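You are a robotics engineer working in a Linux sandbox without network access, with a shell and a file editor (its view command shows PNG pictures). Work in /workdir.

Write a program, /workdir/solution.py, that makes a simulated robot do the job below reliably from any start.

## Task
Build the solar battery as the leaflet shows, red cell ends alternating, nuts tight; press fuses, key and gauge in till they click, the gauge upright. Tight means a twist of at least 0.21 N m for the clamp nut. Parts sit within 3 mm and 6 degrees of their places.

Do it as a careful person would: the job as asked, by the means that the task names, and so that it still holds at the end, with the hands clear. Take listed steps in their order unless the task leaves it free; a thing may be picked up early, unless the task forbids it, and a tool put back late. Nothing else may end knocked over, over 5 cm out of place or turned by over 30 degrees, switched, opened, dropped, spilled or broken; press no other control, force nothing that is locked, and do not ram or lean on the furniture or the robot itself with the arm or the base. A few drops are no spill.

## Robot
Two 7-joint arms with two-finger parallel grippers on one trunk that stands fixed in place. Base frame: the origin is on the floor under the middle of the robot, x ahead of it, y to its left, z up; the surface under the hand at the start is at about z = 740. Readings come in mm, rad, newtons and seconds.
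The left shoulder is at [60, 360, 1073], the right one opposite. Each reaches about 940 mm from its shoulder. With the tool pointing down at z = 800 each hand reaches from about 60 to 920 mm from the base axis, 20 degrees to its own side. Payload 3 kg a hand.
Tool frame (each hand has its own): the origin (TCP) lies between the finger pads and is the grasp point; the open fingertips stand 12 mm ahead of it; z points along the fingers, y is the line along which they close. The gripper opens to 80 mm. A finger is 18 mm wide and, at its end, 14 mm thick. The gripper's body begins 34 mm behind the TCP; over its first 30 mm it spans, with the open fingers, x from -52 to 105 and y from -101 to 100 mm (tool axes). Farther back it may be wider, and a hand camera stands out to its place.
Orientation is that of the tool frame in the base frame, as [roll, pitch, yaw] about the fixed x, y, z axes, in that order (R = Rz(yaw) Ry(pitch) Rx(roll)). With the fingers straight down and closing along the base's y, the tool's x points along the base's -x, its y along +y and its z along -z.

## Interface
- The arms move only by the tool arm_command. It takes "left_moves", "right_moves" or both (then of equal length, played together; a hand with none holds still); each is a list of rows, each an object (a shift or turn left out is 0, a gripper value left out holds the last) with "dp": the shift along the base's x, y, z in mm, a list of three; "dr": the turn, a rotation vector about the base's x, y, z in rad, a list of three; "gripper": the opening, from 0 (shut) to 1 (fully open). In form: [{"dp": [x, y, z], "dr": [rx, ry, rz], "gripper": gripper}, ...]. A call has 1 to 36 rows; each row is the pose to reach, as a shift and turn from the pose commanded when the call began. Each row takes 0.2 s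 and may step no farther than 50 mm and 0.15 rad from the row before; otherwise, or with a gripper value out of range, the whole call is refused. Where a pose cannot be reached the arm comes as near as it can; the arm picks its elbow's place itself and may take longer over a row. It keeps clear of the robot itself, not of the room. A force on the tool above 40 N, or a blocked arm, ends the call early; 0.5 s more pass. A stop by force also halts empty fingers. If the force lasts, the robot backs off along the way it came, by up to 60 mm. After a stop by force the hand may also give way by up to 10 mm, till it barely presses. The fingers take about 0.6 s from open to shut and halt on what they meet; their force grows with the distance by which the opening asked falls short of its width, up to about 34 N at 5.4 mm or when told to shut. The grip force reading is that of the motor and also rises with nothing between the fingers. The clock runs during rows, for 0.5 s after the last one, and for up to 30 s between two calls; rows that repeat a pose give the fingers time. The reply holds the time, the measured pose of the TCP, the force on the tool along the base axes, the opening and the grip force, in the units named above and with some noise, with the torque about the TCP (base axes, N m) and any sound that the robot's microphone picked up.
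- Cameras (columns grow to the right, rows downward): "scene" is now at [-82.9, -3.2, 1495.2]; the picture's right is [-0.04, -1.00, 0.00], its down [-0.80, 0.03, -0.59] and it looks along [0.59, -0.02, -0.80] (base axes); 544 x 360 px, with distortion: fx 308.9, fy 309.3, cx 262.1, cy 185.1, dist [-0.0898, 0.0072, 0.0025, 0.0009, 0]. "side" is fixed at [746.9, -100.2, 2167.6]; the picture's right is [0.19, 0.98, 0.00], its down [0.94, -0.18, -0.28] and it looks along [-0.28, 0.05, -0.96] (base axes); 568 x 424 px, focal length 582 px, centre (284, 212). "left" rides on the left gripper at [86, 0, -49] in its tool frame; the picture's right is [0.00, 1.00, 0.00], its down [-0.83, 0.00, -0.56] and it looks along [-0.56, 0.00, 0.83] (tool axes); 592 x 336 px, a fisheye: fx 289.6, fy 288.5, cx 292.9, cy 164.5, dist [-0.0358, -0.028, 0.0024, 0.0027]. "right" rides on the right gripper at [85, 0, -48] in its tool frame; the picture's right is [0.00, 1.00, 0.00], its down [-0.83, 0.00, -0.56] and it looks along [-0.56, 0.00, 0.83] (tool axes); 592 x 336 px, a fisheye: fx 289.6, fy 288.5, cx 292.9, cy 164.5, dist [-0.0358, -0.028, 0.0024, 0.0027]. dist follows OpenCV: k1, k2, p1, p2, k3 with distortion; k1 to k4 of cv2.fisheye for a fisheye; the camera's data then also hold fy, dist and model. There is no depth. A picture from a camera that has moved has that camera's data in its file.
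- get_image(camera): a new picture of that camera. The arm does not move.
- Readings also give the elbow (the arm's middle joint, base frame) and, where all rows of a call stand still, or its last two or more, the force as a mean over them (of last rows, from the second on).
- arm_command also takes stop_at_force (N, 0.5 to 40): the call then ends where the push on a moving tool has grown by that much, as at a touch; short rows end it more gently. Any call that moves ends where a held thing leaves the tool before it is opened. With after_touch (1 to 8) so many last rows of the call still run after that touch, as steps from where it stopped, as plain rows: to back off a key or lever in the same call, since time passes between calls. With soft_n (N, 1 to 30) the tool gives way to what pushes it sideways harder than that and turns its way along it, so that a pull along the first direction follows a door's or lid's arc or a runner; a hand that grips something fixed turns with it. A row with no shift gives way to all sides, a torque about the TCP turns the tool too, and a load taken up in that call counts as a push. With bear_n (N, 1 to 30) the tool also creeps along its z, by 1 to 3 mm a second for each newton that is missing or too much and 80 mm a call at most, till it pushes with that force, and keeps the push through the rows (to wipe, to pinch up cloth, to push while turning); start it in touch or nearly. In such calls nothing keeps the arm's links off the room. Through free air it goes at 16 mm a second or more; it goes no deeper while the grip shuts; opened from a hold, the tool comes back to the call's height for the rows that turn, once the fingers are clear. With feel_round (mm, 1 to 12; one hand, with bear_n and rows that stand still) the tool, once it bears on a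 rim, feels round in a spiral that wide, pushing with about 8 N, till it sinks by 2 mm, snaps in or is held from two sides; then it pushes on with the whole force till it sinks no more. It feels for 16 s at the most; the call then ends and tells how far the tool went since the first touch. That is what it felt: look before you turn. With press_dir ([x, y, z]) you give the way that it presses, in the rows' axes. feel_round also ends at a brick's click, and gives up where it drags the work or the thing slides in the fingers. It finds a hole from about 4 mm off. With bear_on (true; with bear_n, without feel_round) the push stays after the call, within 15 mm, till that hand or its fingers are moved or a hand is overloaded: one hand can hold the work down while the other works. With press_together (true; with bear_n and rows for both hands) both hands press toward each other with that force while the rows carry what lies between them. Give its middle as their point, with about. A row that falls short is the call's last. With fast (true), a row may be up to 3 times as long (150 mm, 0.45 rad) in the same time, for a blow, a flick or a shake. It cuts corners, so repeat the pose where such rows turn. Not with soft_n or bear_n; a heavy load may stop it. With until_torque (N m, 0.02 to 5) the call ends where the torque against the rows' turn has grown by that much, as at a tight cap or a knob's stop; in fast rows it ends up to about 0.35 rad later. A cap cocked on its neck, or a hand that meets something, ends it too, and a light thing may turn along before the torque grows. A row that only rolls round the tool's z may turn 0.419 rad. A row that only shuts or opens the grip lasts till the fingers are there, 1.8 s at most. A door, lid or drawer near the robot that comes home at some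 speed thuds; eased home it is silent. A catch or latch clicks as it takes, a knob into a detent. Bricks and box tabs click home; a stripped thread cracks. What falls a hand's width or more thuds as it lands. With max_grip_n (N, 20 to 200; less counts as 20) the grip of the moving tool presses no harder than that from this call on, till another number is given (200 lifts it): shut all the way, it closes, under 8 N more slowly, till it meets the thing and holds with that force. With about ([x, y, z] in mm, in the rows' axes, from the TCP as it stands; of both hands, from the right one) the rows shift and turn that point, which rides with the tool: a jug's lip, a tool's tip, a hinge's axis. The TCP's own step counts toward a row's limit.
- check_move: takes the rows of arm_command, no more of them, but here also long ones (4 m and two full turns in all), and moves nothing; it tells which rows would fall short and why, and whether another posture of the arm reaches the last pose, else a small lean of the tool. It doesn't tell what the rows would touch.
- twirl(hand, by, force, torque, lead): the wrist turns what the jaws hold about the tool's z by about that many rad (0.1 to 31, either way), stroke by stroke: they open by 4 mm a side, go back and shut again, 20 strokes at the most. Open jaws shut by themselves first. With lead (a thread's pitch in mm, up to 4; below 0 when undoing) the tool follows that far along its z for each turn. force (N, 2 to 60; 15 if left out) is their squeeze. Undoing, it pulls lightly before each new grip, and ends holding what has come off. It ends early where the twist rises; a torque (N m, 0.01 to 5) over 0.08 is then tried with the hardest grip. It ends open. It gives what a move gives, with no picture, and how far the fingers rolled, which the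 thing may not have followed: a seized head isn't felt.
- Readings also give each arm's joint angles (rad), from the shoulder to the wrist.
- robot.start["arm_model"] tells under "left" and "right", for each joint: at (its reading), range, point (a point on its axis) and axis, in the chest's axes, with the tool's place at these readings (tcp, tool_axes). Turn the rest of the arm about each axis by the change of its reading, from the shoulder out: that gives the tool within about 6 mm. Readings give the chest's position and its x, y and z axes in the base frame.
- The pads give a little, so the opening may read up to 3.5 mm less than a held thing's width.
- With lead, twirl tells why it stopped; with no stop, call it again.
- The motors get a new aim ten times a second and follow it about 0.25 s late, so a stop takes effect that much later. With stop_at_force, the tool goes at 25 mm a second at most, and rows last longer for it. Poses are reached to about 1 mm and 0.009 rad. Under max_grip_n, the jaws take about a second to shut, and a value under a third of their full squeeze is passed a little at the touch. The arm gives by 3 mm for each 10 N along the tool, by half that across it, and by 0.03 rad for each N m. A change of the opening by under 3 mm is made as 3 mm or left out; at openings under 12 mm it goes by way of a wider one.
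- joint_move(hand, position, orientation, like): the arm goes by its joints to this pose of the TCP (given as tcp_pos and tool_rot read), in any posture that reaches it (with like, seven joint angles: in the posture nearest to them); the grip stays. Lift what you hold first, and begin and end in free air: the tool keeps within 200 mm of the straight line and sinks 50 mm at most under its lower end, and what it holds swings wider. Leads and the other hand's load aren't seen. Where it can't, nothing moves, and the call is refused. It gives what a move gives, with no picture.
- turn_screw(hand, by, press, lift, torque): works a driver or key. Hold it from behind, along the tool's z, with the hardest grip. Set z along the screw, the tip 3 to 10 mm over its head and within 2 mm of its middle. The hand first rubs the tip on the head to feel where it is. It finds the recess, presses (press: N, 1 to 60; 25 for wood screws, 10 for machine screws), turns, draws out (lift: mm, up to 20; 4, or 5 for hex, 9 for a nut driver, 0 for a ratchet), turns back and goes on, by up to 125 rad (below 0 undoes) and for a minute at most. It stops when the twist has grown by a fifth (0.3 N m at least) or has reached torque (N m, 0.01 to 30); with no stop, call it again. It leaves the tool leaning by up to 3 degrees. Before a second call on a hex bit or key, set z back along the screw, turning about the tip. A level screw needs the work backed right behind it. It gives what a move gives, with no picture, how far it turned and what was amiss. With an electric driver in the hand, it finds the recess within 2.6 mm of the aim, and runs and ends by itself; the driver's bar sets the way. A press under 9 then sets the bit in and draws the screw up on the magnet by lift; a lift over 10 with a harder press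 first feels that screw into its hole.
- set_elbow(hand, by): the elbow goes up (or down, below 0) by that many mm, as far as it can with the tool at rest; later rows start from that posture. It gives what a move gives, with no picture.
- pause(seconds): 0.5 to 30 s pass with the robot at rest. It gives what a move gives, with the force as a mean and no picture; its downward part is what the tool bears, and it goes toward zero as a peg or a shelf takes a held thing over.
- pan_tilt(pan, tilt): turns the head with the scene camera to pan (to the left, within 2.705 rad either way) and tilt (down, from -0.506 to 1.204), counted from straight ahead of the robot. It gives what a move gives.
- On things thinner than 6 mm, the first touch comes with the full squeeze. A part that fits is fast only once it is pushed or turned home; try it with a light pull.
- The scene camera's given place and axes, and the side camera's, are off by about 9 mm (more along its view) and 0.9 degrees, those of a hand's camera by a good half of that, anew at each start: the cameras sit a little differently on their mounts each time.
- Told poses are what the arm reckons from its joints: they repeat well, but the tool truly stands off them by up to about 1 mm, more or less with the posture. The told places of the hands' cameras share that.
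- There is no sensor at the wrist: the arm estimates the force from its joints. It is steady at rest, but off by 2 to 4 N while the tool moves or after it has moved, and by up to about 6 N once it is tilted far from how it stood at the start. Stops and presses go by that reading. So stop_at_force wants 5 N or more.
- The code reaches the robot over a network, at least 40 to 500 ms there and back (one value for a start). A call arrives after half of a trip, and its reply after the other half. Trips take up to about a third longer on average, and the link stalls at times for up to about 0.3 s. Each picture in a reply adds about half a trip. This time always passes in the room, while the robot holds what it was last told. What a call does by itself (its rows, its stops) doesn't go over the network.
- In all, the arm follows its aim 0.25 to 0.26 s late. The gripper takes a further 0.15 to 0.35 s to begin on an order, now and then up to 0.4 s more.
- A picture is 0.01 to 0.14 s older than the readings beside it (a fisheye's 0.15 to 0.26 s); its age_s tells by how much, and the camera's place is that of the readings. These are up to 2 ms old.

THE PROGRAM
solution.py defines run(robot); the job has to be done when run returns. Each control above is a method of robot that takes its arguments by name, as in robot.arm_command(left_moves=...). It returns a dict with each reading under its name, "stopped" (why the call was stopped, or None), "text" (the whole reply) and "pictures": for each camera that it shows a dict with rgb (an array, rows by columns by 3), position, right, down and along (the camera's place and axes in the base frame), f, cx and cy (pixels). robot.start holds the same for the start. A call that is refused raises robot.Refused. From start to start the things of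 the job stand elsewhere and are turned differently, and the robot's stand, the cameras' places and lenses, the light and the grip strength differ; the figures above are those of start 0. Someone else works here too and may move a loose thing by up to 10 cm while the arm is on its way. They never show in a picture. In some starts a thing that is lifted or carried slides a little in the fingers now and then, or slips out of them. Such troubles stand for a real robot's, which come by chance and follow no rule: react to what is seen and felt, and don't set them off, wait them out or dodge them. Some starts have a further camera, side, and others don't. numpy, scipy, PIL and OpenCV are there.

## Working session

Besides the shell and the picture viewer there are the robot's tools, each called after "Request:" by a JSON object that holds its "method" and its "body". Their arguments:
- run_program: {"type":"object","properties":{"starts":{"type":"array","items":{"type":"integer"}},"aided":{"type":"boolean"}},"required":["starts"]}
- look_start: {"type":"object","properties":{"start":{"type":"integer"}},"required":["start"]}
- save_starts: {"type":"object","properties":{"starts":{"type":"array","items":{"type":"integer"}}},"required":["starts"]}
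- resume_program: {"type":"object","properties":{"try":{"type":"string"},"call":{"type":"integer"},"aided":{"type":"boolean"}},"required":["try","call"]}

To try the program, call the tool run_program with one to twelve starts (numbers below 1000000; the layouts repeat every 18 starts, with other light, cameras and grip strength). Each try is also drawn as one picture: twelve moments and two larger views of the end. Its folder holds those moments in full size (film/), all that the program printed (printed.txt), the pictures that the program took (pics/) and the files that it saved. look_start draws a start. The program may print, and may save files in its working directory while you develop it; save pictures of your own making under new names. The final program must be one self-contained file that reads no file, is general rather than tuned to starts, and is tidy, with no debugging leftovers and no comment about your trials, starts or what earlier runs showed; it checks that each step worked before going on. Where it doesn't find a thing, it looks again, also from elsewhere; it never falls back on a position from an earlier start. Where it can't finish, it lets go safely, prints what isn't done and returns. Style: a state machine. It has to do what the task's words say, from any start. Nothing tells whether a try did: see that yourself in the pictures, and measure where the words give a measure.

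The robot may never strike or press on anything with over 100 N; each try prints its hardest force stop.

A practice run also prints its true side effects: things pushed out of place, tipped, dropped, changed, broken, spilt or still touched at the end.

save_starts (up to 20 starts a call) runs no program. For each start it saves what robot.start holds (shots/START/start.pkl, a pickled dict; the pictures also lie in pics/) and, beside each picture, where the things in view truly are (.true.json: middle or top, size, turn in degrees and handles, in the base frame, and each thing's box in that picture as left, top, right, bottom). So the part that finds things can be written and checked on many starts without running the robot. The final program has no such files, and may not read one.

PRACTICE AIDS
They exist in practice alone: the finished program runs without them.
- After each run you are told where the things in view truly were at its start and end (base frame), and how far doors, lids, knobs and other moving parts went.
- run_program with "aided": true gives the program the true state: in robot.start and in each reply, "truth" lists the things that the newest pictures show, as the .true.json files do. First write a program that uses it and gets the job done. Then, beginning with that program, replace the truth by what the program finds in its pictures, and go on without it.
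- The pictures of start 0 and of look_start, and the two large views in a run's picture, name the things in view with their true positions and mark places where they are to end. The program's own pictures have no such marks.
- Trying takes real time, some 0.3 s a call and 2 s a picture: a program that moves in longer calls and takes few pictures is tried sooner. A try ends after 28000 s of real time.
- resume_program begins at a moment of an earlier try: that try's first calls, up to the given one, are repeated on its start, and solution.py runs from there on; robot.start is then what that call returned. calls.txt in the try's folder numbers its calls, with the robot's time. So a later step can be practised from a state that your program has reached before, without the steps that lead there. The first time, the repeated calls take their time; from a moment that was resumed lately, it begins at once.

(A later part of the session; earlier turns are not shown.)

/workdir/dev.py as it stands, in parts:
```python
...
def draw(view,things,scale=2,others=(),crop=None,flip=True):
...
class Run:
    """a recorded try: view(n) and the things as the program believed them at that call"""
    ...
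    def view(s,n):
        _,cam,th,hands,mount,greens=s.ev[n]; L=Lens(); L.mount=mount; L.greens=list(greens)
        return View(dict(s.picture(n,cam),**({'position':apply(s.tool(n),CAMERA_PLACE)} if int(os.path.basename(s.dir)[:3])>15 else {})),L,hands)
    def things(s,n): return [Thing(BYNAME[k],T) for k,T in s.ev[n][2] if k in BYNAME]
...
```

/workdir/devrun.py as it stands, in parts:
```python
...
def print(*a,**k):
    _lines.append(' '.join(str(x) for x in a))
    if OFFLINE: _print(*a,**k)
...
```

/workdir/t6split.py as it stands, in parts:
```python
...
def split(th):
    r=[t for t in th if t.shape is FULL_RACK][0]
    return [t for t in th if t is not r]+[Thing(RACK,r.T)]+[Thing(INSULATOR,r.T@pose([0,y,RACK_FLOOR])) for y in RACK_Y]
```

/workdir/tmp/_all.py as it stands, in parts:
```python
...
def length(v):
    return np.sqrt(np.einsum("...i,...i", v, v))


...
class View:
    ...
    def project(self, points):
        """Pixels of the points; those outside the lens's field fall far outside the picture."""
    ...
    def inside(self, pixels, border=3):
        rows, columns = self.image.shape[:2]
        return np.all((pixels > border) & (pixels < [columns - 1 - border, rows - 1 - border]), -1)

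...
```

View /workdir/tmp/a.png

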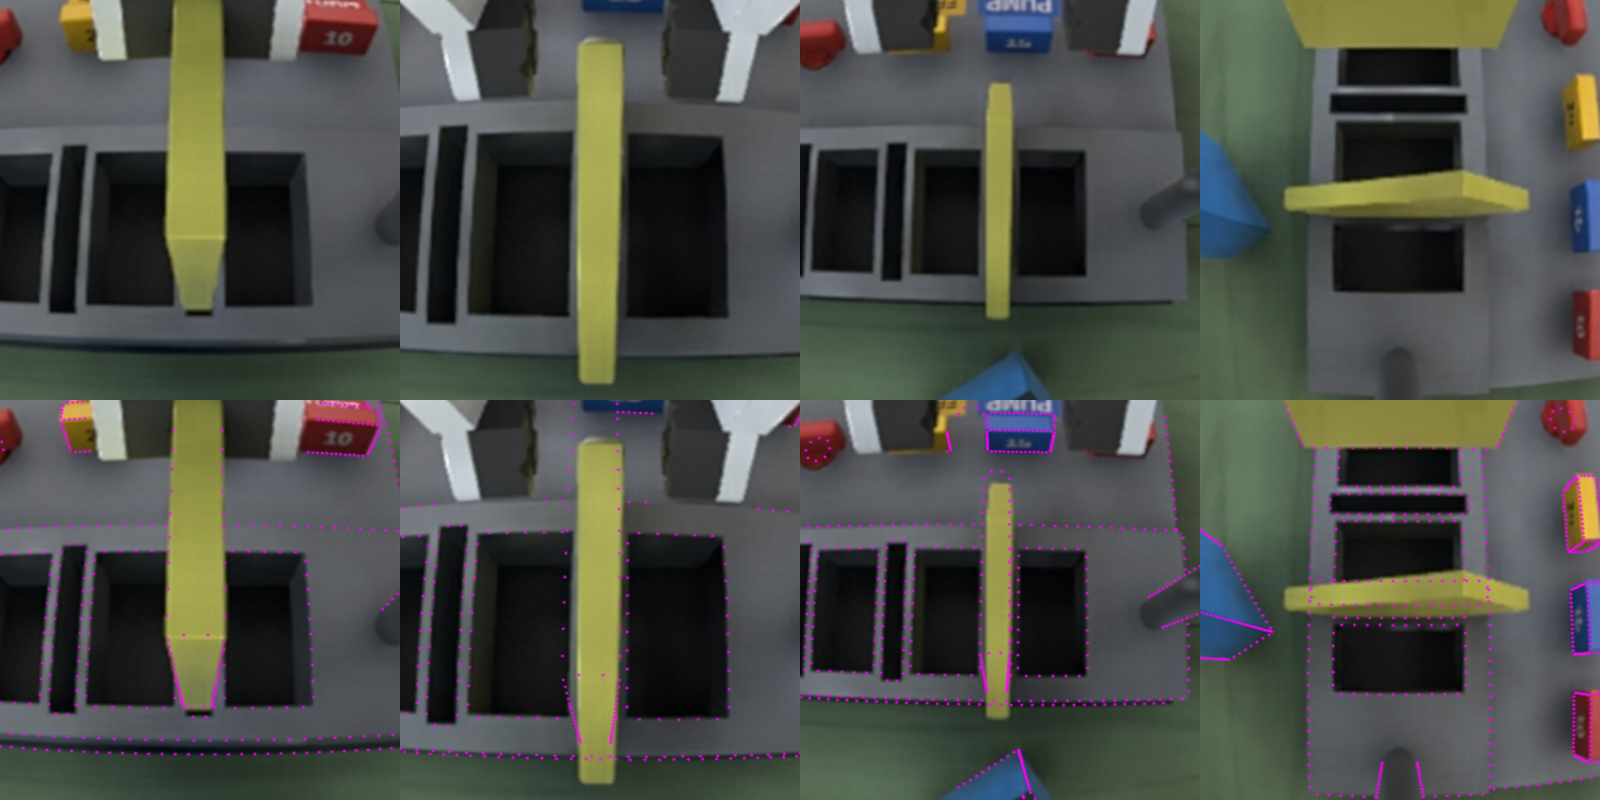

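```bash
cd /workdir && cat > t33.py <<'E'
import glob,re,sys,collections,numpy as np
S=collections.defaultdict(list)
ent={'fuse':12,'key':16,'gauge':14,'insulating':32,'cell':32,'link':10,'terminal':10,'pressure':27,'nut':15}
for d in sorted(sum((glob.glob(f'/workdir/runs/{r}*') for r in sys.argv[1:]),[])):
    cur=None
    for l in open(d+'/printed.txt'):
        if l.startswith('@'):
            nm=l.split(' at ')[0].split(' ',1)[1]; nm=nm.split()[-1] if 'plate' not in nm else nm.split()[0]
            g=re.findall(r'w(\d+) p\[(.*?)\]',l)[-1]; p=np.array(g[1].split(),float); cur=(nm,g[0],'off' if abs(p[0])>8 else ''); call=l.split()[0]; rec=None
        m=re.match(r'\s+(sunk|felt|pressed) \[(.*?)\]',l)
        if m and cur:
            v=np.array(m[2].split(),float)
            if m[1]=='sunk': rec=dict(run=d.split('/')[-1]+call); S[cur].append(rec)
            rec[m[1]]=v
for k in sorted(S):
    bad=[r for r in S[k] if r['sunk'][2]>4]
    print(k,len(S[k]),'caught',len(bad))
    for r in bad: print('      ',r['run'],*[f"{a} {r[a].round(1)}" for a in ('sunk','felt','pressed') if a in r])
E
python3 t33.py 016 017 018 | cut -c1-140
```

```text
('cell', '27', 'off') 1 caught 0
('cell', '52', '') 114 caught 12
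       016_start22@389 sunk [ 0.9  0.  30.6] felt [ 0.3  1.4 -1.1]
       016_start29@406 sunk [ 0.5 -0.3 30.7] felt [ 0.8  3.3 -1.1]
       016_start33@347 sunk [ 0.2  0.6 30. ] felt [-0.8  0.5 -0.1]
       016_start36@438 sunk [ 0.3 -0.  30.8] felt [ 0.6  2.2 -1. ]
       017_start37@373 sunk [ 0.1  0.4 31.2] felt [-0.2  3.3 -0.4]
       017_start44@431 sunk [ 0.8  0.1 31.2] felt [ 1.  -2.2 -0.6]
       017_start49@368 sunk [-0.5 -0.1 30. ] felt [-1.6  1.2  0.3]
       017_start49@431 sunk [ 0.3  0.6 31.7] felt [0.2 2.8 0.2]
       018_start56@421 sunk [ 0.2  0.7 30.2] felt [-0.8 -0.8  0.2]
       018_start57@400 sunk [-0.1  0.7 29. ] felt [ 0.5  0.8 -0.6]
       018_start58@632 sunk [ 0.4 -0.8 32.6] felt [ 0.3 -3.6  1.3]
       018_start59@440 sunk [ 0.4 -0.4 29.1] felt [ 1.8 -1.4 -0.3]
('fuse', '29', '') 26 caught 25
       016_start21@122 sunk [0.2 1.1 6.4] pressed [0.6 0.9 0.7]
       016_start22@42 sunk [1.  0.  7.1] pressed [ 1.2 -0.1 -0.5]
       016_start22@120 sunk [0.2 0.4 7.8] pressed [ 1.1  0.7 -0.8]
       016_start23@54 sunk [1.8 0.1 4.8] pressed [ 2.1 -0.2 -0.6]
       016_start23@132 sunk [0.8 0.3 5.9] pressed [0.9 0.6 0.1]
       016_start26@83 sunk [ 1.   0.  12.2] felt [-0.8 -0.1  4.6] pressed [-0.2 -0.3 -0.6]
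       016_start29@42 sunk [ 0.7 -0.5  5.5] pressed [ 0.8 -0.1 -0.2]
       016_start29@81 sunk [-0.5  0.1  8.3] felt [-0.   0.2  4.8] pressed [ 0.1 -0.2  0.2]
       016_start29@151 sunk [-0.3 -0.4  8.4] felt [-0.5  0.8  4.2] pressed [ 0.2  0.4 -0.4]
       016_start31@42 sunk [ 0.5 -0.7  7.3] pressed [ 0.8 -0.6 -0.6]
       016_start32@151 sunk [0.5 0.4 6.4] pressed [ 1.4  0.6 -1.2]
       016_start33@42 sunk [1.2 0.4 6.7] pressed [ 1.1  0.1 -1.2]
       016_start33@124 sunk [-0.2 -0.4  5.1] pressed [ 0.8 -1.  -0.8]
       016_start34@43 sunk [1.  0.4 8.7] felt [2.3 1.  3.2] pressed [ 2.2  1.1 -0.9]
       016_start36@92 sunk [-0.4  0.6  6.3] pressed [ 0.7  1.1 -1.2]
       017_start41@42 sunk [ 0.6 -0.1  8.1] felt [ 0.9 -0.6  3.4] pressed [ 1.2 -0.4 -1. ]
       017_start43@42 sunk [0.8 0.1 5.9] pressed [ 0.8  0.5 -1.2]
       017_start45@42 sunk [0.6 0.5 6.9] pressed [ 1.2  0.6 -1. ]
       017_start46@44 sunk [-0.1  0.5  7.4] pressed [ 1.5 -0.1 -0.6]
       017_start48@46 sunk [ 1.  -0.4  4.9] pressed [ 1.5 -0.6 -0.8]
       017_start49@42 sunk [ 0.7 -0.6  6.6] pressed [ 0.5 -0.4 -0.5]
       018_start58@44 sunk [ 0.5 -0.5  5.1] pressed [ 1.2 -0.2 -0.9]
       018_start59@42 sunk [ 0.8 -0.2  6.5] pressed [ 1.2 -0.3 -0.6]
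       018_start61@42 sunk [0.1 0.7 5. ] pressed [ 0.3  0.8 -0.7]
       018_start63@42 sunk [0.8 0.6 5.1] pressed [ 1.3  0.8 -0.8]
('fuse', '9', '') 82 caught 80
       016_start20@41 sunk [ 1.1  0.  10.6] felt [ 0.2 -1.4  4.4] pressed [ 0.3 -0.2 -0.2]
       016_start21@42 sunk [-0.4 -0.1 10. ] felt [-1.4 -1.2  3.3] pressed [-1.  -1.5 -1.1]
       016_start21@83 sunk [-0.   0.2  7.5] pressed [0.2 0.2 0.1]
       016_start22@82 sunk [ 0.2 -0.4  6.9] pressed [ 0.3 -0.4  1.3]
       016_start23@92 sunk [ 0.1 -0.2 12.8] felt [0.6 1.8 5.4] pressed [0.6 1.3 0.4]
       016_start26@42 sunk [ 0.  -0.5  9.7] felt [ 0.6 -1.6  2.3] pressed [ 0.6 -1.8 -1.7]
       016_start26@126 sunk [ 0.2 -0.6  9.5] felt [0.2 0.6 3.8] pressed [ 0.2  0.1 -0.4]
       016_start31@120 sunk [ 0.2 -0.1  7.8] pressed [0.3 0.1 0.2]
       016_start32@42 sunk [-0.1 -0.1 11.5] felt [-1.6 -0.9  5.2] pressed [-0.8 -1.2  0.6]
       016_start32@111 sunk [-0.1  0.3  6.3] pressed [ 0.5  0.7 -0.8]
       016_start33@80 sunk [-0.3 -1.1 12.6] felt [-0.2 -1.6  6.4] pressed [ 0.2 -1.3  1. ]
       016_start34@84 sunk [ 0.1 -0.8  9.2] felt [ 0.4 -1.5  2.8] pressed [ 0.5 -1.9 -1.8]
       016_start34@125 sunk [ 0.1 -0.1  9.3] felt [-0.3 -1.4  4.3] pressed [-0.  -0.4 -0.1]
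       016_start35@42 sunk [0.3 0.3 9.9] felt [ 1.4 -0.1  4.3] pressed [ 1.2 -0.5 -0.6]
       016_start35@81 sunk [ 0.4 -0.3 11.3] felt [-0.1  1.7  4.2] pressed [ 0.3  0.3 -1.2]
       016_start35@120 sunk [-0.2  0.   9.6] felt [0.8 0.4 3.2] pressed [ 0.7  0.4 -0.9]
       016_start36@42 sunk [0.5 0.5 4.4] pressed [ 0.8 -0.3 -0.8]
       016_start36@150 sunk [-0.1 -0.2  5.4] pressed [ 0.2 -0.9 -1.7]
       017_start37@105 sunk [ 0.4 -0.3  4.4] pressed [ 0.5 -0.4 -1.1]
       017_start37@143 sunk [ 0.3 -0.3  5.3] pressed [ 0.8 -1.3 -1.5]
       017_start38@42 sunk [0.2 0.4 5.5] pressed [ 0.3  0.3 -0.4]
       017_start38@104 sunk [ 0.2 -1.3 12.2] felt [-0.1 -1.7  6.2] pressed [ 0.5 -1.3  1.1]
       017_start38@166 sunk [ 0.2 -0.3 13. ] felt [ 0.2 -1.7  5.2] pressed [ 0.2 -1.3  0.4]
       017_start41@83 sunk [ 0.4  0.1 13.2] felt [0.  1.4 5.6] pressed [0.3 1.  1. ]
       017_start41@143 sunk [0.2 0.9 9.4] felt [0.4 1.  4.6] pressed [0.4 0.5 0.2]
       017_start42@42 sunk [ 0.2 -0.2  9.3] felt [ 0.2 -2.   1.9] pressed [ 0.4 -2.5 -2.8]
       017_start42@83 sunk [ 0.2 -0.7  6.1] pressed [ 0.3 -0.6  0.3]
       017_start42@142 sunk [-0.3 -0.8  9.4] felt [-1.5 -0.8  3. ] pressed [-0.8 -1.5 -1.9]
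       017_start43@101 sunk [ 0.  -0.2 11.4] felt [ 1.  -0.   4.4] pressed [ 1.2 -0.   0.3]
       017_start43@142 sunk [-0.  -0.1  6.6] pressed [ 0.3 -0.3 -0.9]
       017_start44@42 sunk [ 0.6 -0.7  5.4] pressed [ 0.8 -0.8  0.6]
       017_start44@101 sunk [ 0.5 -0.8  4.5] pressed [ 0.9 -0.5 -1.2]
       017_start44@210 sunk [ 0.4  0.8 14.8] felt [ 0.8 -3.1  7.4] pressed [ 0.9 -2.   2.3]
       017_start45@80 sunk [ 0.4 -0.6  5.7] pressed [ 0.8 -1.2 -1.2]
       017_start45@116 sunk [-0.   0.2  8.7] felt [ 1.  -1.   4.5] pressed [ 0.7 -0.  -0.2]
       017_start46@86 sunk [ 0.5 -0.2 13. ] felt [-0.2  1.5  5.4] pressed [0.3 1.  0.5]
       017_start46@128 sunk [0.2 0.3 6.6] pressed [0.3 0.3 1.2]
       017_start48@83 sunk [ 0.3 -0.5  5. ] pressed [ 0.8 -0.8 -1.2]
       017_start48@122 sunk [ 0.3  0.2 10.8] felt [-1.1  1.6  6.9] pressed [-0.3  0.9  2.6]
       017_start49@81 sunk [ 0.  -0.3 12.7] felt [ 1.  -3.3  6.1] pressed [ 0.9 -2.9  4.2]
       017_start49@137 sunk [0.3 0.6 5. ] pressed [ 0.5  0.7 -0.9]
       017_start49@175 sunk [ 0.6 -0.   9.2] felt [ 0.1 -1.2  3.2] pressed [ 0.1 -0.4 -1.1]
       017_start50@53 sunk [-0.1 -0.5  5.9] pressed [-0.  -0.4  2.3]
       017_start50@107 sunk [ 0.1 -0.3  9.9] felt [ 0.2 -0.   4.7] pressed [ 0.6  0.1 -0.3]
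       017_start50@186 sunk [ 1.  -0.4 13.3] felt [0.2 1.6 5.5] pressed [0.3 1.4 0.8]
       017_start50@244 sunk [ 0.1 -0.8  4.5] pressed [ 0.1 -0.8 -0.5]
       017_start53@42 sunk [ 0.3 -0.6  4.4] pressed [ 0.4 -0.6 -0.8]
       017_start53@79 sunk [ 0.1 -0.1  6.1] pressed [ 0.5 -1.1 -1.1]
       017_start53@118 sunk [-0.2 -0.3 10.4] felt [0.5 0.9 3.9] pressed [ 0.5  1.  -0.3]
       018_start54@42 sunk [ 0.3 -0.5 13.3] felt [-0.   1.6  5.3] pressed [0.3 0.2 0.5]
       018_start54@83 sunk [ 0.2 -0.   7.8] pressed [ 0.3 -0.2 -0.9]
       018_start54@142 sunk [-0.3  0.7 11.2] felt [-1.3  1.3  4.3] pressed [-0.4  0.7 -0.2]
       018_start55@41 sunk [-0.1 -0.8  9.8] felt [ 1.3 -0.4  4.5] pressed [ 1.5 -0.9  0.1]
       018_start55@104 sunk [-0.3  0.7  6.7] pressed [ 0.5  0.1 -1.2]
       018_start55@142 sunk [ 0.5  0.3 13. ] felt [-0.5  2.5  5.7] pressed [-0.   1.3  0.1]
       018_start56@42 sunk [ 0.  -0.3 13.6] felt [ 0.2 -2.2  6.5] pressed [ 0.4 -1.8  0.7]
       018_start56@134 sunk [ 0.3  0.5 15.1] felt [ 1.2 -3.2  7.4] pressed [ 1.2 -2.2  2.4]
       018_start56@194 sunk [ 0.4 -0.3 11.3] felt [ 0.9 -0.   4.9] pressed [ 0.9 -0.   0.6]
       018_start57@42 sunk [ 0.2 -0.   5.5] pressed [ 0.3 -0.4 -0.6]
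       018_start57@112 sunk [0.  0.5 9.8] felt [0.1 0.4 4.9] pressed [0.2 0.5 0.2]
       018_start57@173 sunk [ 0.  -0.6 12.4] felt [-0.2  1.5  5. ] pressed [0.1 1.3 0.2]
       018_start58@86 sunk [ 0.3 -0.3  5.3] pressed [ 0.5 -0.5 -0.3]
       018_start58@184 sunk [0.1 0.2 4.8] pressed [-0.2  0.6 -0.6]
       018_start59@81 sunk [-0.  -0.2 12.8] felt [0.2 2.2 4.8] pressed [0.6 1.6 0. ]
       018_start59@143 sunk [ 0.2 -0.3  4.9] pressed [ 0.5 -0.6 -1. ]
       018_start60@42 sunk [ 0.3 -0.9  5.6] pressed [ 0.4 -0.8 -2.1]
       018_start60@81 sunk [ 0.5 -0.7  6.1] pressed [ 0.4 -0.8 -1.2]
       018_start60@140 sunk [ 0.2 -0.   8.1] felt [1.4 1.2 5. ] pressed [1.2 0.6 0.8]
       018_start61@101 sunk [0.1 0.4 6.5] pressed [ 0.3  1.4 -0.6]
       018_start61@140 sunk [ 0.  -0.4  4.5] pressed [ 0.1 -0.3 -0.9]
       018_start62@42 sunk [ 1.  -1.1  6. ] pressed [ 1.2 -0.8 -1.3]
       018_start62@101 sunk [0.3 1.6 4.2] pressed [ 0.4  1.6 -1.2]
       018_start62@139 sunk [ 0.3 -0.4  6.4] pressed [ 0.7 -0.2  0.6]
       018_start63@80 sunk [0.5 0.4 9.6] felt [0.1 1.6 3.9] pressed [ 0.6  0.2 -0.8]
       018_start63@118 sunk [ 0.6  0.6 15. ] felt [-0.5 -3.2  7. ] pressed [ 0.  -2.6  1.9]
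       018_start64@86 sunk [0.4 0.8 5.1] pressed [ 0.5  0.3 -0.6]
       018_start64@126 sunk [ 0.  -0.1  6.2] pressed [ 0.1 -0.2 -1.2]
       018_start65@42 sunk [ 0.6 -0.2  8.5] felt [-0.7 -1.4  5.4] pressed [-0.2 -1.6  1.1]
       018_start65@103 sunk [ 0.6 -0.3  7.2] pressed [ 0.6 -0.5  1.1]
       018_start65@171 sunk [ 0.6 -0.1  5.3] pressed [ 0.3 -0.4  0.3]
('gauge', '38', '') 43 caught 13
       016_start23@253 sunk [ 0.4 -0.7 17.1] felt [ 0.8  4.2 16.5]
       016_start23@289 sunk [ 0.4 -0.2 12.4] felt [ 3.3  4.  12.2]
       016_start23@317 sunk [ 0.8  0.3 12.1] felt [ 4.2 -3.1 12.5]
       016_start23@345 sunk [ 0.2  0.7 13. ] felt [ 5.  -2.  12.9]
       016_start23@374 sunk [ 0.4  0.  12.9] felt [-0.3  5.3 12.8]
       016_start26@253 sunk [ 0.2  0.3 10.1] felt [ 1.6  0.4 -1.7] pressed [ 1.5  0.8 -2.8]
       016_start29@257 sunk [ 0.7 -0.3 10. ] pressed [ 1.6 -0.1 -2.7]
       016_start32@256 sunk [ 0.8 -0.4  5. ] pressed [ 1.3 -1.  -2. ]
       017_start53@223 sunk [ 0.3  0.4 11.3] felt [-0.1 -0.3  1. ] pressed [-0.2  0.3 -0.6]
       018_start54@256 sunk [ 0.6  1.  13.4] felt [2.4 2.6 5.2] pressed [ 1.5  1.8 -1.1]
       018_start59@223 sunk [ 0.6 -0.4  6.8] pressed [ 1.  -0.8 -1.8]
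       018_start62@220 sunk [ 0.4 -0.3 13.2] felt [-0.6 -0.7  1.7] pressed [-0.9 -0.5  0. ]
       018_start64@285 sunk [-0.   0.2 12.5] felt [ 0.  -0.2  2.8] pressed [-0.  -0.5  0.2]
('insulating', '58', '') 57 caught 9
       016_start21@250 sunk [-0.6  0.3 32.6] felt [0.7 0.1 0.9]
       017_start46@258 sunk [ 0.5 -0.6 30.4] felt [ 1.5 -1.4  0.2]
       017_start49@280 sunk [ 0.   0.5 31.3] felt [-0.1  0.1  1.4]
       018_start58@436 sunk [ 0.3  0.  31.6] felt [-0.1  0.5 18.3] pressed [ 0.3  0.9 16.9]
       018_start62@358 sunk [-0.7  0.5 40. ] felt [ 4.4 -2.6 39.9]
       018_start62@411 sunk [ 0.2  0.5 40.2] felt [ 5.6 -3.  40.1]
       018_start62@463 sunk [ 1.2  0.6 40. ] felt [ 5.9 -2.6 40. ]
       018_start62@514 sunk [ 1.  -0.6 39.8] felt [ 5.  -4.2 39.9]
       018_start63@317 sunk [ 0.6  0.2 31.2] felt [ 0.2 -1.  -0.8]
('insulating', '8', 'off') 39 caught 10
       016_start21@226 sunk [ 1.1 -0.4 31.2] felt [-1.4 -0.6 -0.5]
       016_start34@294 sunk [ 0.4 -0.  33. ] felt [-3.7 -1.4  0.7]
       017_start46@234 sunk [ 0.5 -0.3 30. ] felt [-0.   0.  -0.8]
       017_start49@324 sunk [-0.   0.2 31. ] felt [-1.4 -1.5  0.6]
       017_start50@373 sunk [ 0.1 -0.5 30.2] felt [-1.7 -0.5 -0.2]
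       018_start55@248 sunk [ 0.9 -0.1 29.9] felt [-5.5 -0.5 21.5] pressed [-5.8 -1.1 20.3]
       018_start58@412 sunk [ 0.4  0.1 33.2] felt [ 2.6 -1.9 28.8] pressed [ 2.6 -1.9 28.8]
       018_start62@271 sunk [ 0.4 -1.7 40.7] felt [ 1.4 -1.2 40.4]
       018_start62@308 sunk [-0.5  0.2 39.3] felt [ 4.6 -2.  39. ]
       018_start64@319 sunk [ 0.1  0.1 29.8] felt [-2.6 -0.1 -0.9]
('key', '9', '') 35 caught 21
       016_start21@163 sunk [ 0.6 -0.8 13.2] felt [ 0.1 -1.8 -1. ] pressed [ 0.2 -1.9 -1.1]
       016_start29@214 sunk [ 0.3 -0.2 16. ] felt [ 0.1 -0.3  1.6] pressed [ 0.2 -0.3  1.6]
       016_start33@161 sunk [ 0.5 -0.1 14.1] felt [-0.3 -1.4 -0.9] pressed [-0.2 -1.8 -1.2]
       016_start34@202 sunk [ 0.5  0.5 13.4] felt [ 0.1  0.5 -0.4] pressed [ 0.2  0.5 -0.4]
       016_start35@162 sunk [ 0.3  0.2 17.5] felt [ 0.1 -1.6  2.8] pressed [ 0.2 -1.6  2.7]
       017_start37@183 sunk [ 0.2  0.5 16.1] felt [-0.5  0.8  1.6] pressed [-0.4  0.5  1.4]
       017_start38@206 sunk [ 0.6  0.7 19.3] felt [0.1 2.  3.4] pressed [0.2 1.8 3.3]
       017_start41@183 sunk [ 0.6 -0.1 19.2] felt [-0.4  2.4  3.6] pressed [-0.3  2.4  3.5]
       017_start42@209 sunk [ 0.4  0.4 15.8] felt [-0.3  0.2  1.5] pressed [-0.2  0.   1.3]
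       017_start43@199 sunk [ 0.3 -0.5 15. ] felt [-0.1  0.1  0.4] pressed [-0.1  0.1  0.4]
       017_start44@260 sunk [ 0.6  0.3 16.5] felt [0.4 1.1 2.3] pressed [0.4 1.1 2.3]
       017_start49@217 sunk [-0.3 -0.2 17.9] felt [0.1 1.5 2.2] pressed [-0.2  1.1  1.9]
       017_start53@160 sunk [ 0.2 -1.  16.5] felt [-0.2 -1.4  2.3] pressed [-0.2 -1.4  2.3]
       018_start55@182 sunk [ 0.4 -0.  16.9] felt [0.  0.4 2.5] pressed [0.2 0.3 2.4]
       018_start56@234 sunk [ 0.1 -0.8 17.8] felt [0.  1.6 2.2] pressed [0.1 1.2 1.8]
       018_start57@214 sunk [ 0.6  0.5 18. ] felt [-0.1  1.4  2.2] pressed [0.  1.3 2.2]
       018_start59@181 sunk [ 0.3 -0.4 18.6] felt [0.2 1.8 2.4] pressed [0.2 1.4 2.2]
       018_start61@197 sunk [ 0.7 -0.2 17.2] felt [-0.1 -0.8  2.2] pressed [ 0.  -0.8  2.1]
       018_start62@179 sunk [ 0.3  0.6 17. ] felt [ 0.4 -0.9  1.2] pressed [ 0.4 -0.9  1.2]
       018_start64@166 sunk [ 0.5 -0.  19.4] felt [ 0.1 -0.   5. ] pressed [ 0.2 -0.   5. ]
       018_start65@232 sunk [ 0.2 -0.3 14.4] felt [-0.   0.1  0.4] pressed [-0.   0.2  0.3]
('link', '15', '') 79 caught 3
       016_start26@468 sunk [ 0.7 -0.   8. ] felt [-0.6  1.8 -0.9]
       017_start44@495 sunk [ 0.3 -0.2  4.8] pressed [0.6 0.1 4.7]
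       018_start60@663 sunk [ 0.4  0.2 11.9] felt [0.8 2.5 3. ]
('nut', '30', '') 48 caught 48
       016_start21@511 sunk [-0.4  0.1  8.9]
       016_start21@538 sunk [-0.4  0.4  9. ]
       016_start22@582 sunk [-0.2 -0.4 13.5] felt [-1.   0.2  7.4]
       016_start22@611 sunk [-0.6 -0.3  8.5]
       016_start26@554 sunk [ 0.2 -0.4 13.3] felt [0.1 0.4 7.8]
       016_start26@582 sunk [-0.4 -0.3  8.6]
       016_start29@560 sunk [-0.2  1.1 12.4] felt [-0.8  1.6  6.6]
       016_start29@590 sunk [-0.2  0.6  8. ]
       016_start31@557 sunk [-0.8  0.5  7.3]
       016_start31@613 sunk [ 0.  -0.3  8.3]
       016_start32@599 sunk [ 0.4 -0.   7.6]
       016_start32@626 sunk [ 0.2 -0.   7.6]
       016_start33@524 sunk [ 0.7 -0.   7.9]
       016_start33@575 sunk [0.2 0.1 8. ]
       016_start34@538 sunk [0.2 0.2 8.2]
       016_start34@565 sunk [0.2 0.1 7.7]
       016_start36@626 sunk [-0.   0.1  8.3]
       016_start36@652 sunk [-0.3  0.5 14.7] felt [-1.1  0.8  8.8]
       017_start37@522 sunk [0.1 0.5 7.5]
       017_start37@555 sunk [ 0.8  1.1 11.7] felt [0.4 1.5 6.1]
       017_start38@538 sunk [-0.5  0.3  7.6]
       017_start38@584 sunk [0.  0.4 8. ]
       017_start42@554 sunk [0.2 0.1 7.9]
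       017_start42@600 sunk [-0.  -0.4  6.5]
       017_start43@558 sunk [-0.4  0.1  8.8]
       017_start43@590 sunk [0.1 0.  8. ]
       017_start44@606 sunk [ 0.8 -0.4 12.4] felt [ 0.7 -1.7  6.8]
       017_start44@640 sunk [0.  0.1 8.4]
       017_start45@608 sunk [-0.1 -0.2  8.5]
       017_start45@670 sunk [-0.1 -0.   8.3]
       017_start46@552 sunk [-0.2 -0.   8.5]
       017_start46@585 sunk [-0.2 -0.1  7.8]
       017_start48@583 sunk [-0.5 -0.2  7.9]
       017_start48@616 sunk [-0.8  0.   8.6]
       017_start49@609 sunk [-0.8  0.5  8.7]
       017_start49@671 sunk [ 0.   0.8 12.9] felt [-1.   1.2  7.1]
       017_start50@652 sunk [ 0.3 -0.4 13.7] felt [-0.7  0.6  7.7]
       017_start50@687 sunk [-0.5  0.6 14.4] felt [-2.2 -1.1  8.4]
       017_start53@536 sunk [-0.6  0.   8.9]
       017_start53@568 sunk [ 0.4  0.1 14.1] felt [-0.   0.1  8.6]
       018_start55@620 sunk [-0.4 -0.1  8.9]
       018_start57@762 sunk [-0.4 -0.6  8.4]
       018_start58@904 sunk [-0.4 -0.   7.1]
       018_start58@935 sunk [-0.5 -0.1  8.3]
       018_start59@701 sunk [0.1 0.5 7.7]
       018_start59@732 sunk [ 0.1 -0.1  8.2]
       018_start60@797 sunk [-0.3  0.1  9.2]
       018_start60@828 sunk [-0.3  0.4  9.1]
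('pressure', '54', '') 25 caught 6
       016_start29@534 sunk [ 0.3  0.3 27.6] felt [0.7 2.3 0.5]
       016_start32@575 sunk [ 0.1  0.1 27.6] felt [-2.6  0.1  0.5]
       017_start43@536 sunk [-0.3 -0.7 28. ] felt [0.1 1.7 0.6]
       017_start44@582 sunk [ 0.5  0.1 25.7] felt [ 2.  -1.4 -1.5]
       017_start49@557 sunk [ 0.2  0.  27.4] felt [-2.2  0.9  0.7]
       018_start58@880 sunk [ 0.   0.4 14.1] pressed [-0.1  0.4 14. ]
('terminal', '12', '') 50 caught 0
```

```bash
cd /workdir && export OMP_NUM_THREADS=1 OPENBLAS_NUM_THREADS=1 && for k in 56 57 62 63 64 65; do echo "== $k"; grep -E "^[a-z ]+: |DROP at|FOUND|MISSING|force|^@" runs/018_start$k/printed.txt | awk '/^@/{p=$0; next} {if(p){print p; p=""} print}' | grep -v "^    FOUND.*XX" | awk '!s[$0]++' | cut -c1-150 | tail -n +1 | head -19; done
```

```text
== 56
    FOUND red fuse [ 328. -125.  750.] up [-0.91 -0.01 -0.41] 0.68
@83 blue fuse at [426. -47. 744.] left w38 p[-11.  -1.  18.] z[ 0.96 -0.14 -0.26] rough to [523. 299. 744.] yaw 0.5 cpu 37
    FOUND blue fuse [546. 301. 744.] up [-1. -0. -0.] 0.86
@466 link at [ 451. -242.  749.] right w15 p[ 0. -0. 18.] z[ 0.    0.15 -0.99] to [556. -51. 855.] yaw 1.6 cpu 76
    DROP at [ 511. -132.  946.]
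link: the link has slipped out of the hand
    FOUND link [ 519. -127.  782.] up [-0. -0. -1.] 0.77
@490 link at [ 431. -448.  749.] right w15 p[ 0.  0. 17.] z[ 0.  0. -1.] to [556. -51. 855.] yaw 1.6 cpu 80
link: no hand can take it to its place
    FOUND link [ 519. -128.  782.] up [-0.02  0.   -1.  ] 0.81
    FOUND link [ 519. -128.  782.] up [-0.04  0.01 -1.  ] 0.84
    FOUND link [ 519. -128.  782.] up [-0.01 -0.   -1.  ] 0.79
    FOUND link [ 519. -128.  782.] up [-0.02 -0.   -1.  ] 0.81
    FOUND link [ 519. -128.  782.] up [-0.05 -0.   -1.  ] 0.86
    FOUND link [ 519. -128.  782.] up [-0.02  0.01 -1.  ] 0.81
    FOUND link [ 519. -128.  781.] up [-0.02 -0.   -1.  ] 0.81
not done: link, red terminal, black terminal, pressure plate, nut, nut
== 57
@101 blue fuse at [ 500. -160.  745.] right w29 p[-10.   0.  12.] z[0.99 0.   0.15] > w9 p[ 0.  0. 30.] z[ 0.  0. -1.] to [491. 152. 760.] yaw -1.6 cp
blue fuse: the blue fuse is not where it was
    FOUND blue fuse [514. -86. 744.] up [-1.  0. -0.] 0.81
@505 black terminal at [414.  26. 761.] left w12 p[ 0.  0. 35.] z[ 0.  0. -1.] to [556.  34. 855.] yaw 0.0 cpu 73
    DROP at [414.  25. 956.]
black terminal: the black terminal has slipped out of the hand
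    FOUND black terminal [414.  25. 761.] up [0. 0. 1.] 0.68
@548 pressure plate at [357. 195. 746.] left w54 p[-0.  1. 15.] z[ 0.   -0.3  -0.96] to [571. 100. 875.] yaw 1.6 cpu 78
      [554] arm_command: stops so far: 1, the hardest at 40 N | stopped in row 9 (left hand): the force on the tool passed its limit at 40 N (the read
pressure plate: the left hand met something on its way to the pressure plate
pressure plate: the right arm was stopped: out of reach
    FOUND pressure plate [356. 196. 746.] up [ 0. -0.  1.] 0.99
@566 pressure plate at [356. 196. 746.] left w54 p[ 0. -0. 15.] z[ 0.    0.15 -0.99] to [571. 100. 875.] yaw -1.6 cpu 80
    DROP at [503. 130. 970.]
pressure plate: the pressure plate has slipped out of the hand
    MISSING ['pressure plate']
    FOUND pressure plate [363. 166. 760.] up [ 0.12 -0.15  0.98] 0.54
@658 nut at [ 612. -328.  749.] right w30 p[ 0.  0. 17.] z[ 0.  0. -1.] to [571. 210. 887.] yaw 0.0 cpu 96
    DROP at [ 602. -204.  949.]
== 62
@248 insulating plate at [415. 481. 783.] left w8 p[19.  0. 70.] z[-0.3   0.   -0.96] to [569. 194. 748.] yaw -0.0 cpu 47
    DROP at [550. 266. 990.]
insulating plate: the insulating plate has slipped out of the hand
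    FOUND insulating plate [525. 223. 782.] up [-0.2  -0.98  0.01] 0.79
@271 insulating plate at [430. 392. 783.] left w8 p[19.  0. 70.] z[-0.3  -0.   -0.96] to [569. 194. 748.] yaw -0.0 cpu 56
insulating plate: it does not go in
    FOUND insulating plate [ 643. -137.  744.] up [ 0.  1. -0.] 0.75
@308 insulating plate at [423. 436. 783.] left w8 p[19.  0. 71.] z[-0.43  0.   -0.9 ] to [569. 194. 748.] yaw 3.1 cpu 60
    FOUND insulating plate [ 359. -120.  777.] up [ 0. -0.  1.] 0.88
@358 insulating plate at [ 359. -120.  778.] right w58 p[ 0.  0. 69.] z[ 0.   -0.15 -0.99] to [568. 194. 748.] yaw 1.6 cpu 67
    FOUND insulating plate [ 358. -121.  778.] up [-0.01 -0.01  1.  ] 0.89
@411 insulating plate at [ 358. -121.  778.] right w58 p[ 0. -0. 69.] z[-0.    0.15 -0.99] to [569. 194. 748.] yaw 1.6 cpu 73
    FOUND insulating plate [ 358. -119.  777.] up [0.01 0.   1.  ] 0.87
@463 insulating plate at [ 358. -119.  778.] right w58 p[ 0.  1. 70.] z[ 0.   -0.3  -0.96] to [570. 194. 748.] yaw 1.6 cpu 79
    FOUND insulating plate [ 359. -118.  778.] up [-0.   -0.01  1.  ] 0.86
@514 insulating plate at [ 359. -118.  778.] right w58 p[ 0.  1. 71.] z[ 0.   -0.43 -0.9 ] to [570. 194. 748.] yaw 1.6 cpu 87
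insulating plate: there is no way to the place of the insulating plate
not done: insulating plate, insulating plate, insulating plate, cell, cell, cell, cell, link, link, link, red terminal, black terminal, pressure plate
== 63
@267 insulating plate at [421. 342. 783.] left w8 p[19.  0. 70.] z[-0.3   0.   -0.96] to [520. -44. 748.] yaw -3.1 cpu 47
    DROP at [487.  42. 990.]
insulating plate: the insulating plate has slipped out of the hand
    MISSING ['insulating plate']
    FOUND insulating plate [378.  84. 767.] up [-0.06  0.95  0.3 ] 0.8
@458 link at [ 425. -258.  749.] right w15 p[ 0. -0. 18.] z[ 0.    0.15 -0.99] to [505.  -0. 855.] yaw 1.6 cpu 77
    DROP at [484. -69. 948.]
link: the link has slipped out of the hand
    FOUND link [466. -78. 781.] up [0. 0. 1.] 0.78
@481 link at [ 716. -266.  749.] right w15 p[-0.  1. 20.] z[ 0.   -0.43 -0.9 ] to [505.  -0. 855.] yaw 1.6 cpu 80
link: no hand can take it to its place
    FOUND link [466. -79. 780.] up [0.02 0.   1.  ] 0.82
    FOUND link [466. -79. 782.] up [ 0.01 -0.    1.  ] 0.83
    FOUND link [466. -79. 781.] up [-0.   -0.01  1.  ] 0.86
    FOUND link [466. -79. 782.] up [ 0.01 -0.01  1.  ] 0.85
    FOUND link [466. -79. 782.] up [0.01 0.   1.  ] 0.84
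    FOUND link [466. -79. 781.] up [ 0.01 -0.    1.  ] 0.83
    FOUND link [466. -79. 781.] up [ 0.01 -0.    1.  ] 0.84
not done: link, red terminal, black terminal, pressure plate, nut, nut
== 64
@208 gauge at [ 667. -287.  753.] right w38 p[ 0.  0. 28.] z[ 0.  0. -1.] to [540.  50. 758.] yaw 0.8 cpu 37
gauge: it does not sit in its place
    FOUND gauge [540.  49. 771.] up [ 0.02 -0.02  1.  ] 0.92
@250 gauge at [540.  49. 771.] left w38 p[ 0.  0. 28.] z[ 0.  0. -1.] to [540.  50. 758.] yaw -0.8 cpu 45
    FOUND gauge [540.  49. 771.] up [ 0.02 -0.02  1.  ] 0.91
@444 cell at [666. 361. 799.] left w52 p[ 0. -1. 99.] z[ 0.    0.43 -0.9 ] to [620.  82. 748.] yaw 1.6 cpu 73
    DROP at [ 626.  123. 1018.]
cell: the cell has slipped out of the hand
    FOUND cell [747.  11. 766.] up [-1.  0. -0.] 0.74
cell: no hand can take it to its place
    FOUND cell [747.  10. 765.] up [-1.    0.01 -0.  ] 0.82
    FOUND cell [747.  10. 765.] up [-1.   -0.    0.01] 0.86
    FOUND cell [747.  10. 765.] up [-1.   -0.01 -0.  ] 0.78
    FOUND cell [747.  10. 765.] up [-1.    0.01  0.  ] 0.82
    FOUND cell [748.  10. 764.] up [-1.  0.  0.] 0.87
    FOUND cell [748.  10. 764.] up [-1.    0.01  0.01] 0.82
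not done: cell, link, link, link, red terminal, black terminal, pressure plate, nut, nut
== 65
@145 yellow fuse at [508. -25. 744.] right w41 p[-11.   1.  18.] z[ 0.96 -0.28 -0.1 ] rough to [ 625. -133.  744.] yaw 0.8 cpu 36
    FOUND yellow fuse [ 640. -140.  744.] up [-1.   -0.01 -0.01] 0.88
@361 cell at [614. 328. 799.] left w52 p[ 0.  0. 96.] z[ 0.  0. -1.] to [520. 216. 748.] yaw -1.6 cpu 55
cell: the left arm was stopped: stopped in row 7 (left hand): the held thing left the tool; the commanded pose is now the measured one
    MISSING ['cell']
    FOUND cell [364. 354. 801.] up [-0.   -0.01  1.  ] 0.91
    FOUND cell [365. 353. 800.] up [-0. -0.  1.] 0.87
cell: it is nowhere to be seen
    FOUND cell [441. 391. 768.] up [-0.58  0.82  0.  ] 0.78
@443 cell at [445. 627. 799.] left w52 p[-0.  1. 98.] z[ 0.   -0.3  -0.96] to [520. 172. 748.] yaw -1.6 cpu 105
cell: the left arm was stopped: stopped in row 4 (left hand): the held thing left the tool; the commanded pose is now the measured one
    FOUND cell [520. 587. 754.] up [ 0. -1. -0.] 0.69
@481 cell at [520. 587. 754.] left w52 p[ 0. -3. 52.] z[0. 1. 0.] > w52 p[-0.  1. 98.] z[ 0.   -0.3  -0.96] to [520. 128. 748.] yaw 1.6 cpu 117
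    DROP at [ 482.   72. 1062.]
cell: the cell has slipped out of the hand
    FOUND cell [383. -37. 757.] up [ 0.09 -0.99 -0.07] 0.74
    FOUND link [315. -62. 749.] up [0. 0. 1.] 0.6
@524 cell at [384. -37. 759.] right w52 p[-0.  5. 51.] z[ 0.   -0.96  0.3 ] > w52 p[ 0.  0. 96.] z[ 0.  0. -1.] to [520. 128. 748.] yaw -1.6 cpu 130
cell: no hand can take it to its place
```

```bash
cd /workdir && export OMP_NUM_THREADS=1 OPENBLAS_NUM_THREADS=1 && cat > t34.py <<'E'
# last views that show a point: t34.py RUN:x,y,z[:upto] ...
from dev import *
rows=[]
for a in sys.argv[1:]:
    name,c,*up=a.split(':'); R=Run(name); c=np.array(c.split(','),float); vs=[]
    for n in sorted(R.ev)[::-1]:
        if up and n>int(up[0]): continue
        v=R.view(n); v.n=n
        if length(v.eye-c)<340 and v.inside(v.project(c),70): vs.append(v)
        if len(vs)==2: break
    th=[t for t in R.things(vs[0].n)]
    ims=[draw(v,x,1.6,crop=(c,130)) for v in vs for x in ([],)]+[draw(vs[0],th,1.6,crop=(c,130))]
    cv2.putText(ims[0],f'{name[-2:]} {vs[0].n}',(2,14),0,0.5,(255,255,0),1); rows.append(np.hstack(ims+[0*ims[0]]*(3-len(ims))))
if len(rows)%2: rows.append(0*rows[0])
cv2.imwrite('tmp/a.png',np.vstack([np.hstack(rows[k:k+2]) for k in range(0,len(rows),2)])[...,::-1])
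E
python3 t34.py 018_start56:519,-128,782 018_start63:466,-79,781 018_start64:747,10,765 018_start65:439,387,765 018_start57:602,-203,770 018_start62:526,223,783:270 018_start61:453,213,761 018_start62:582,188,800
```

```text
(no output)
```

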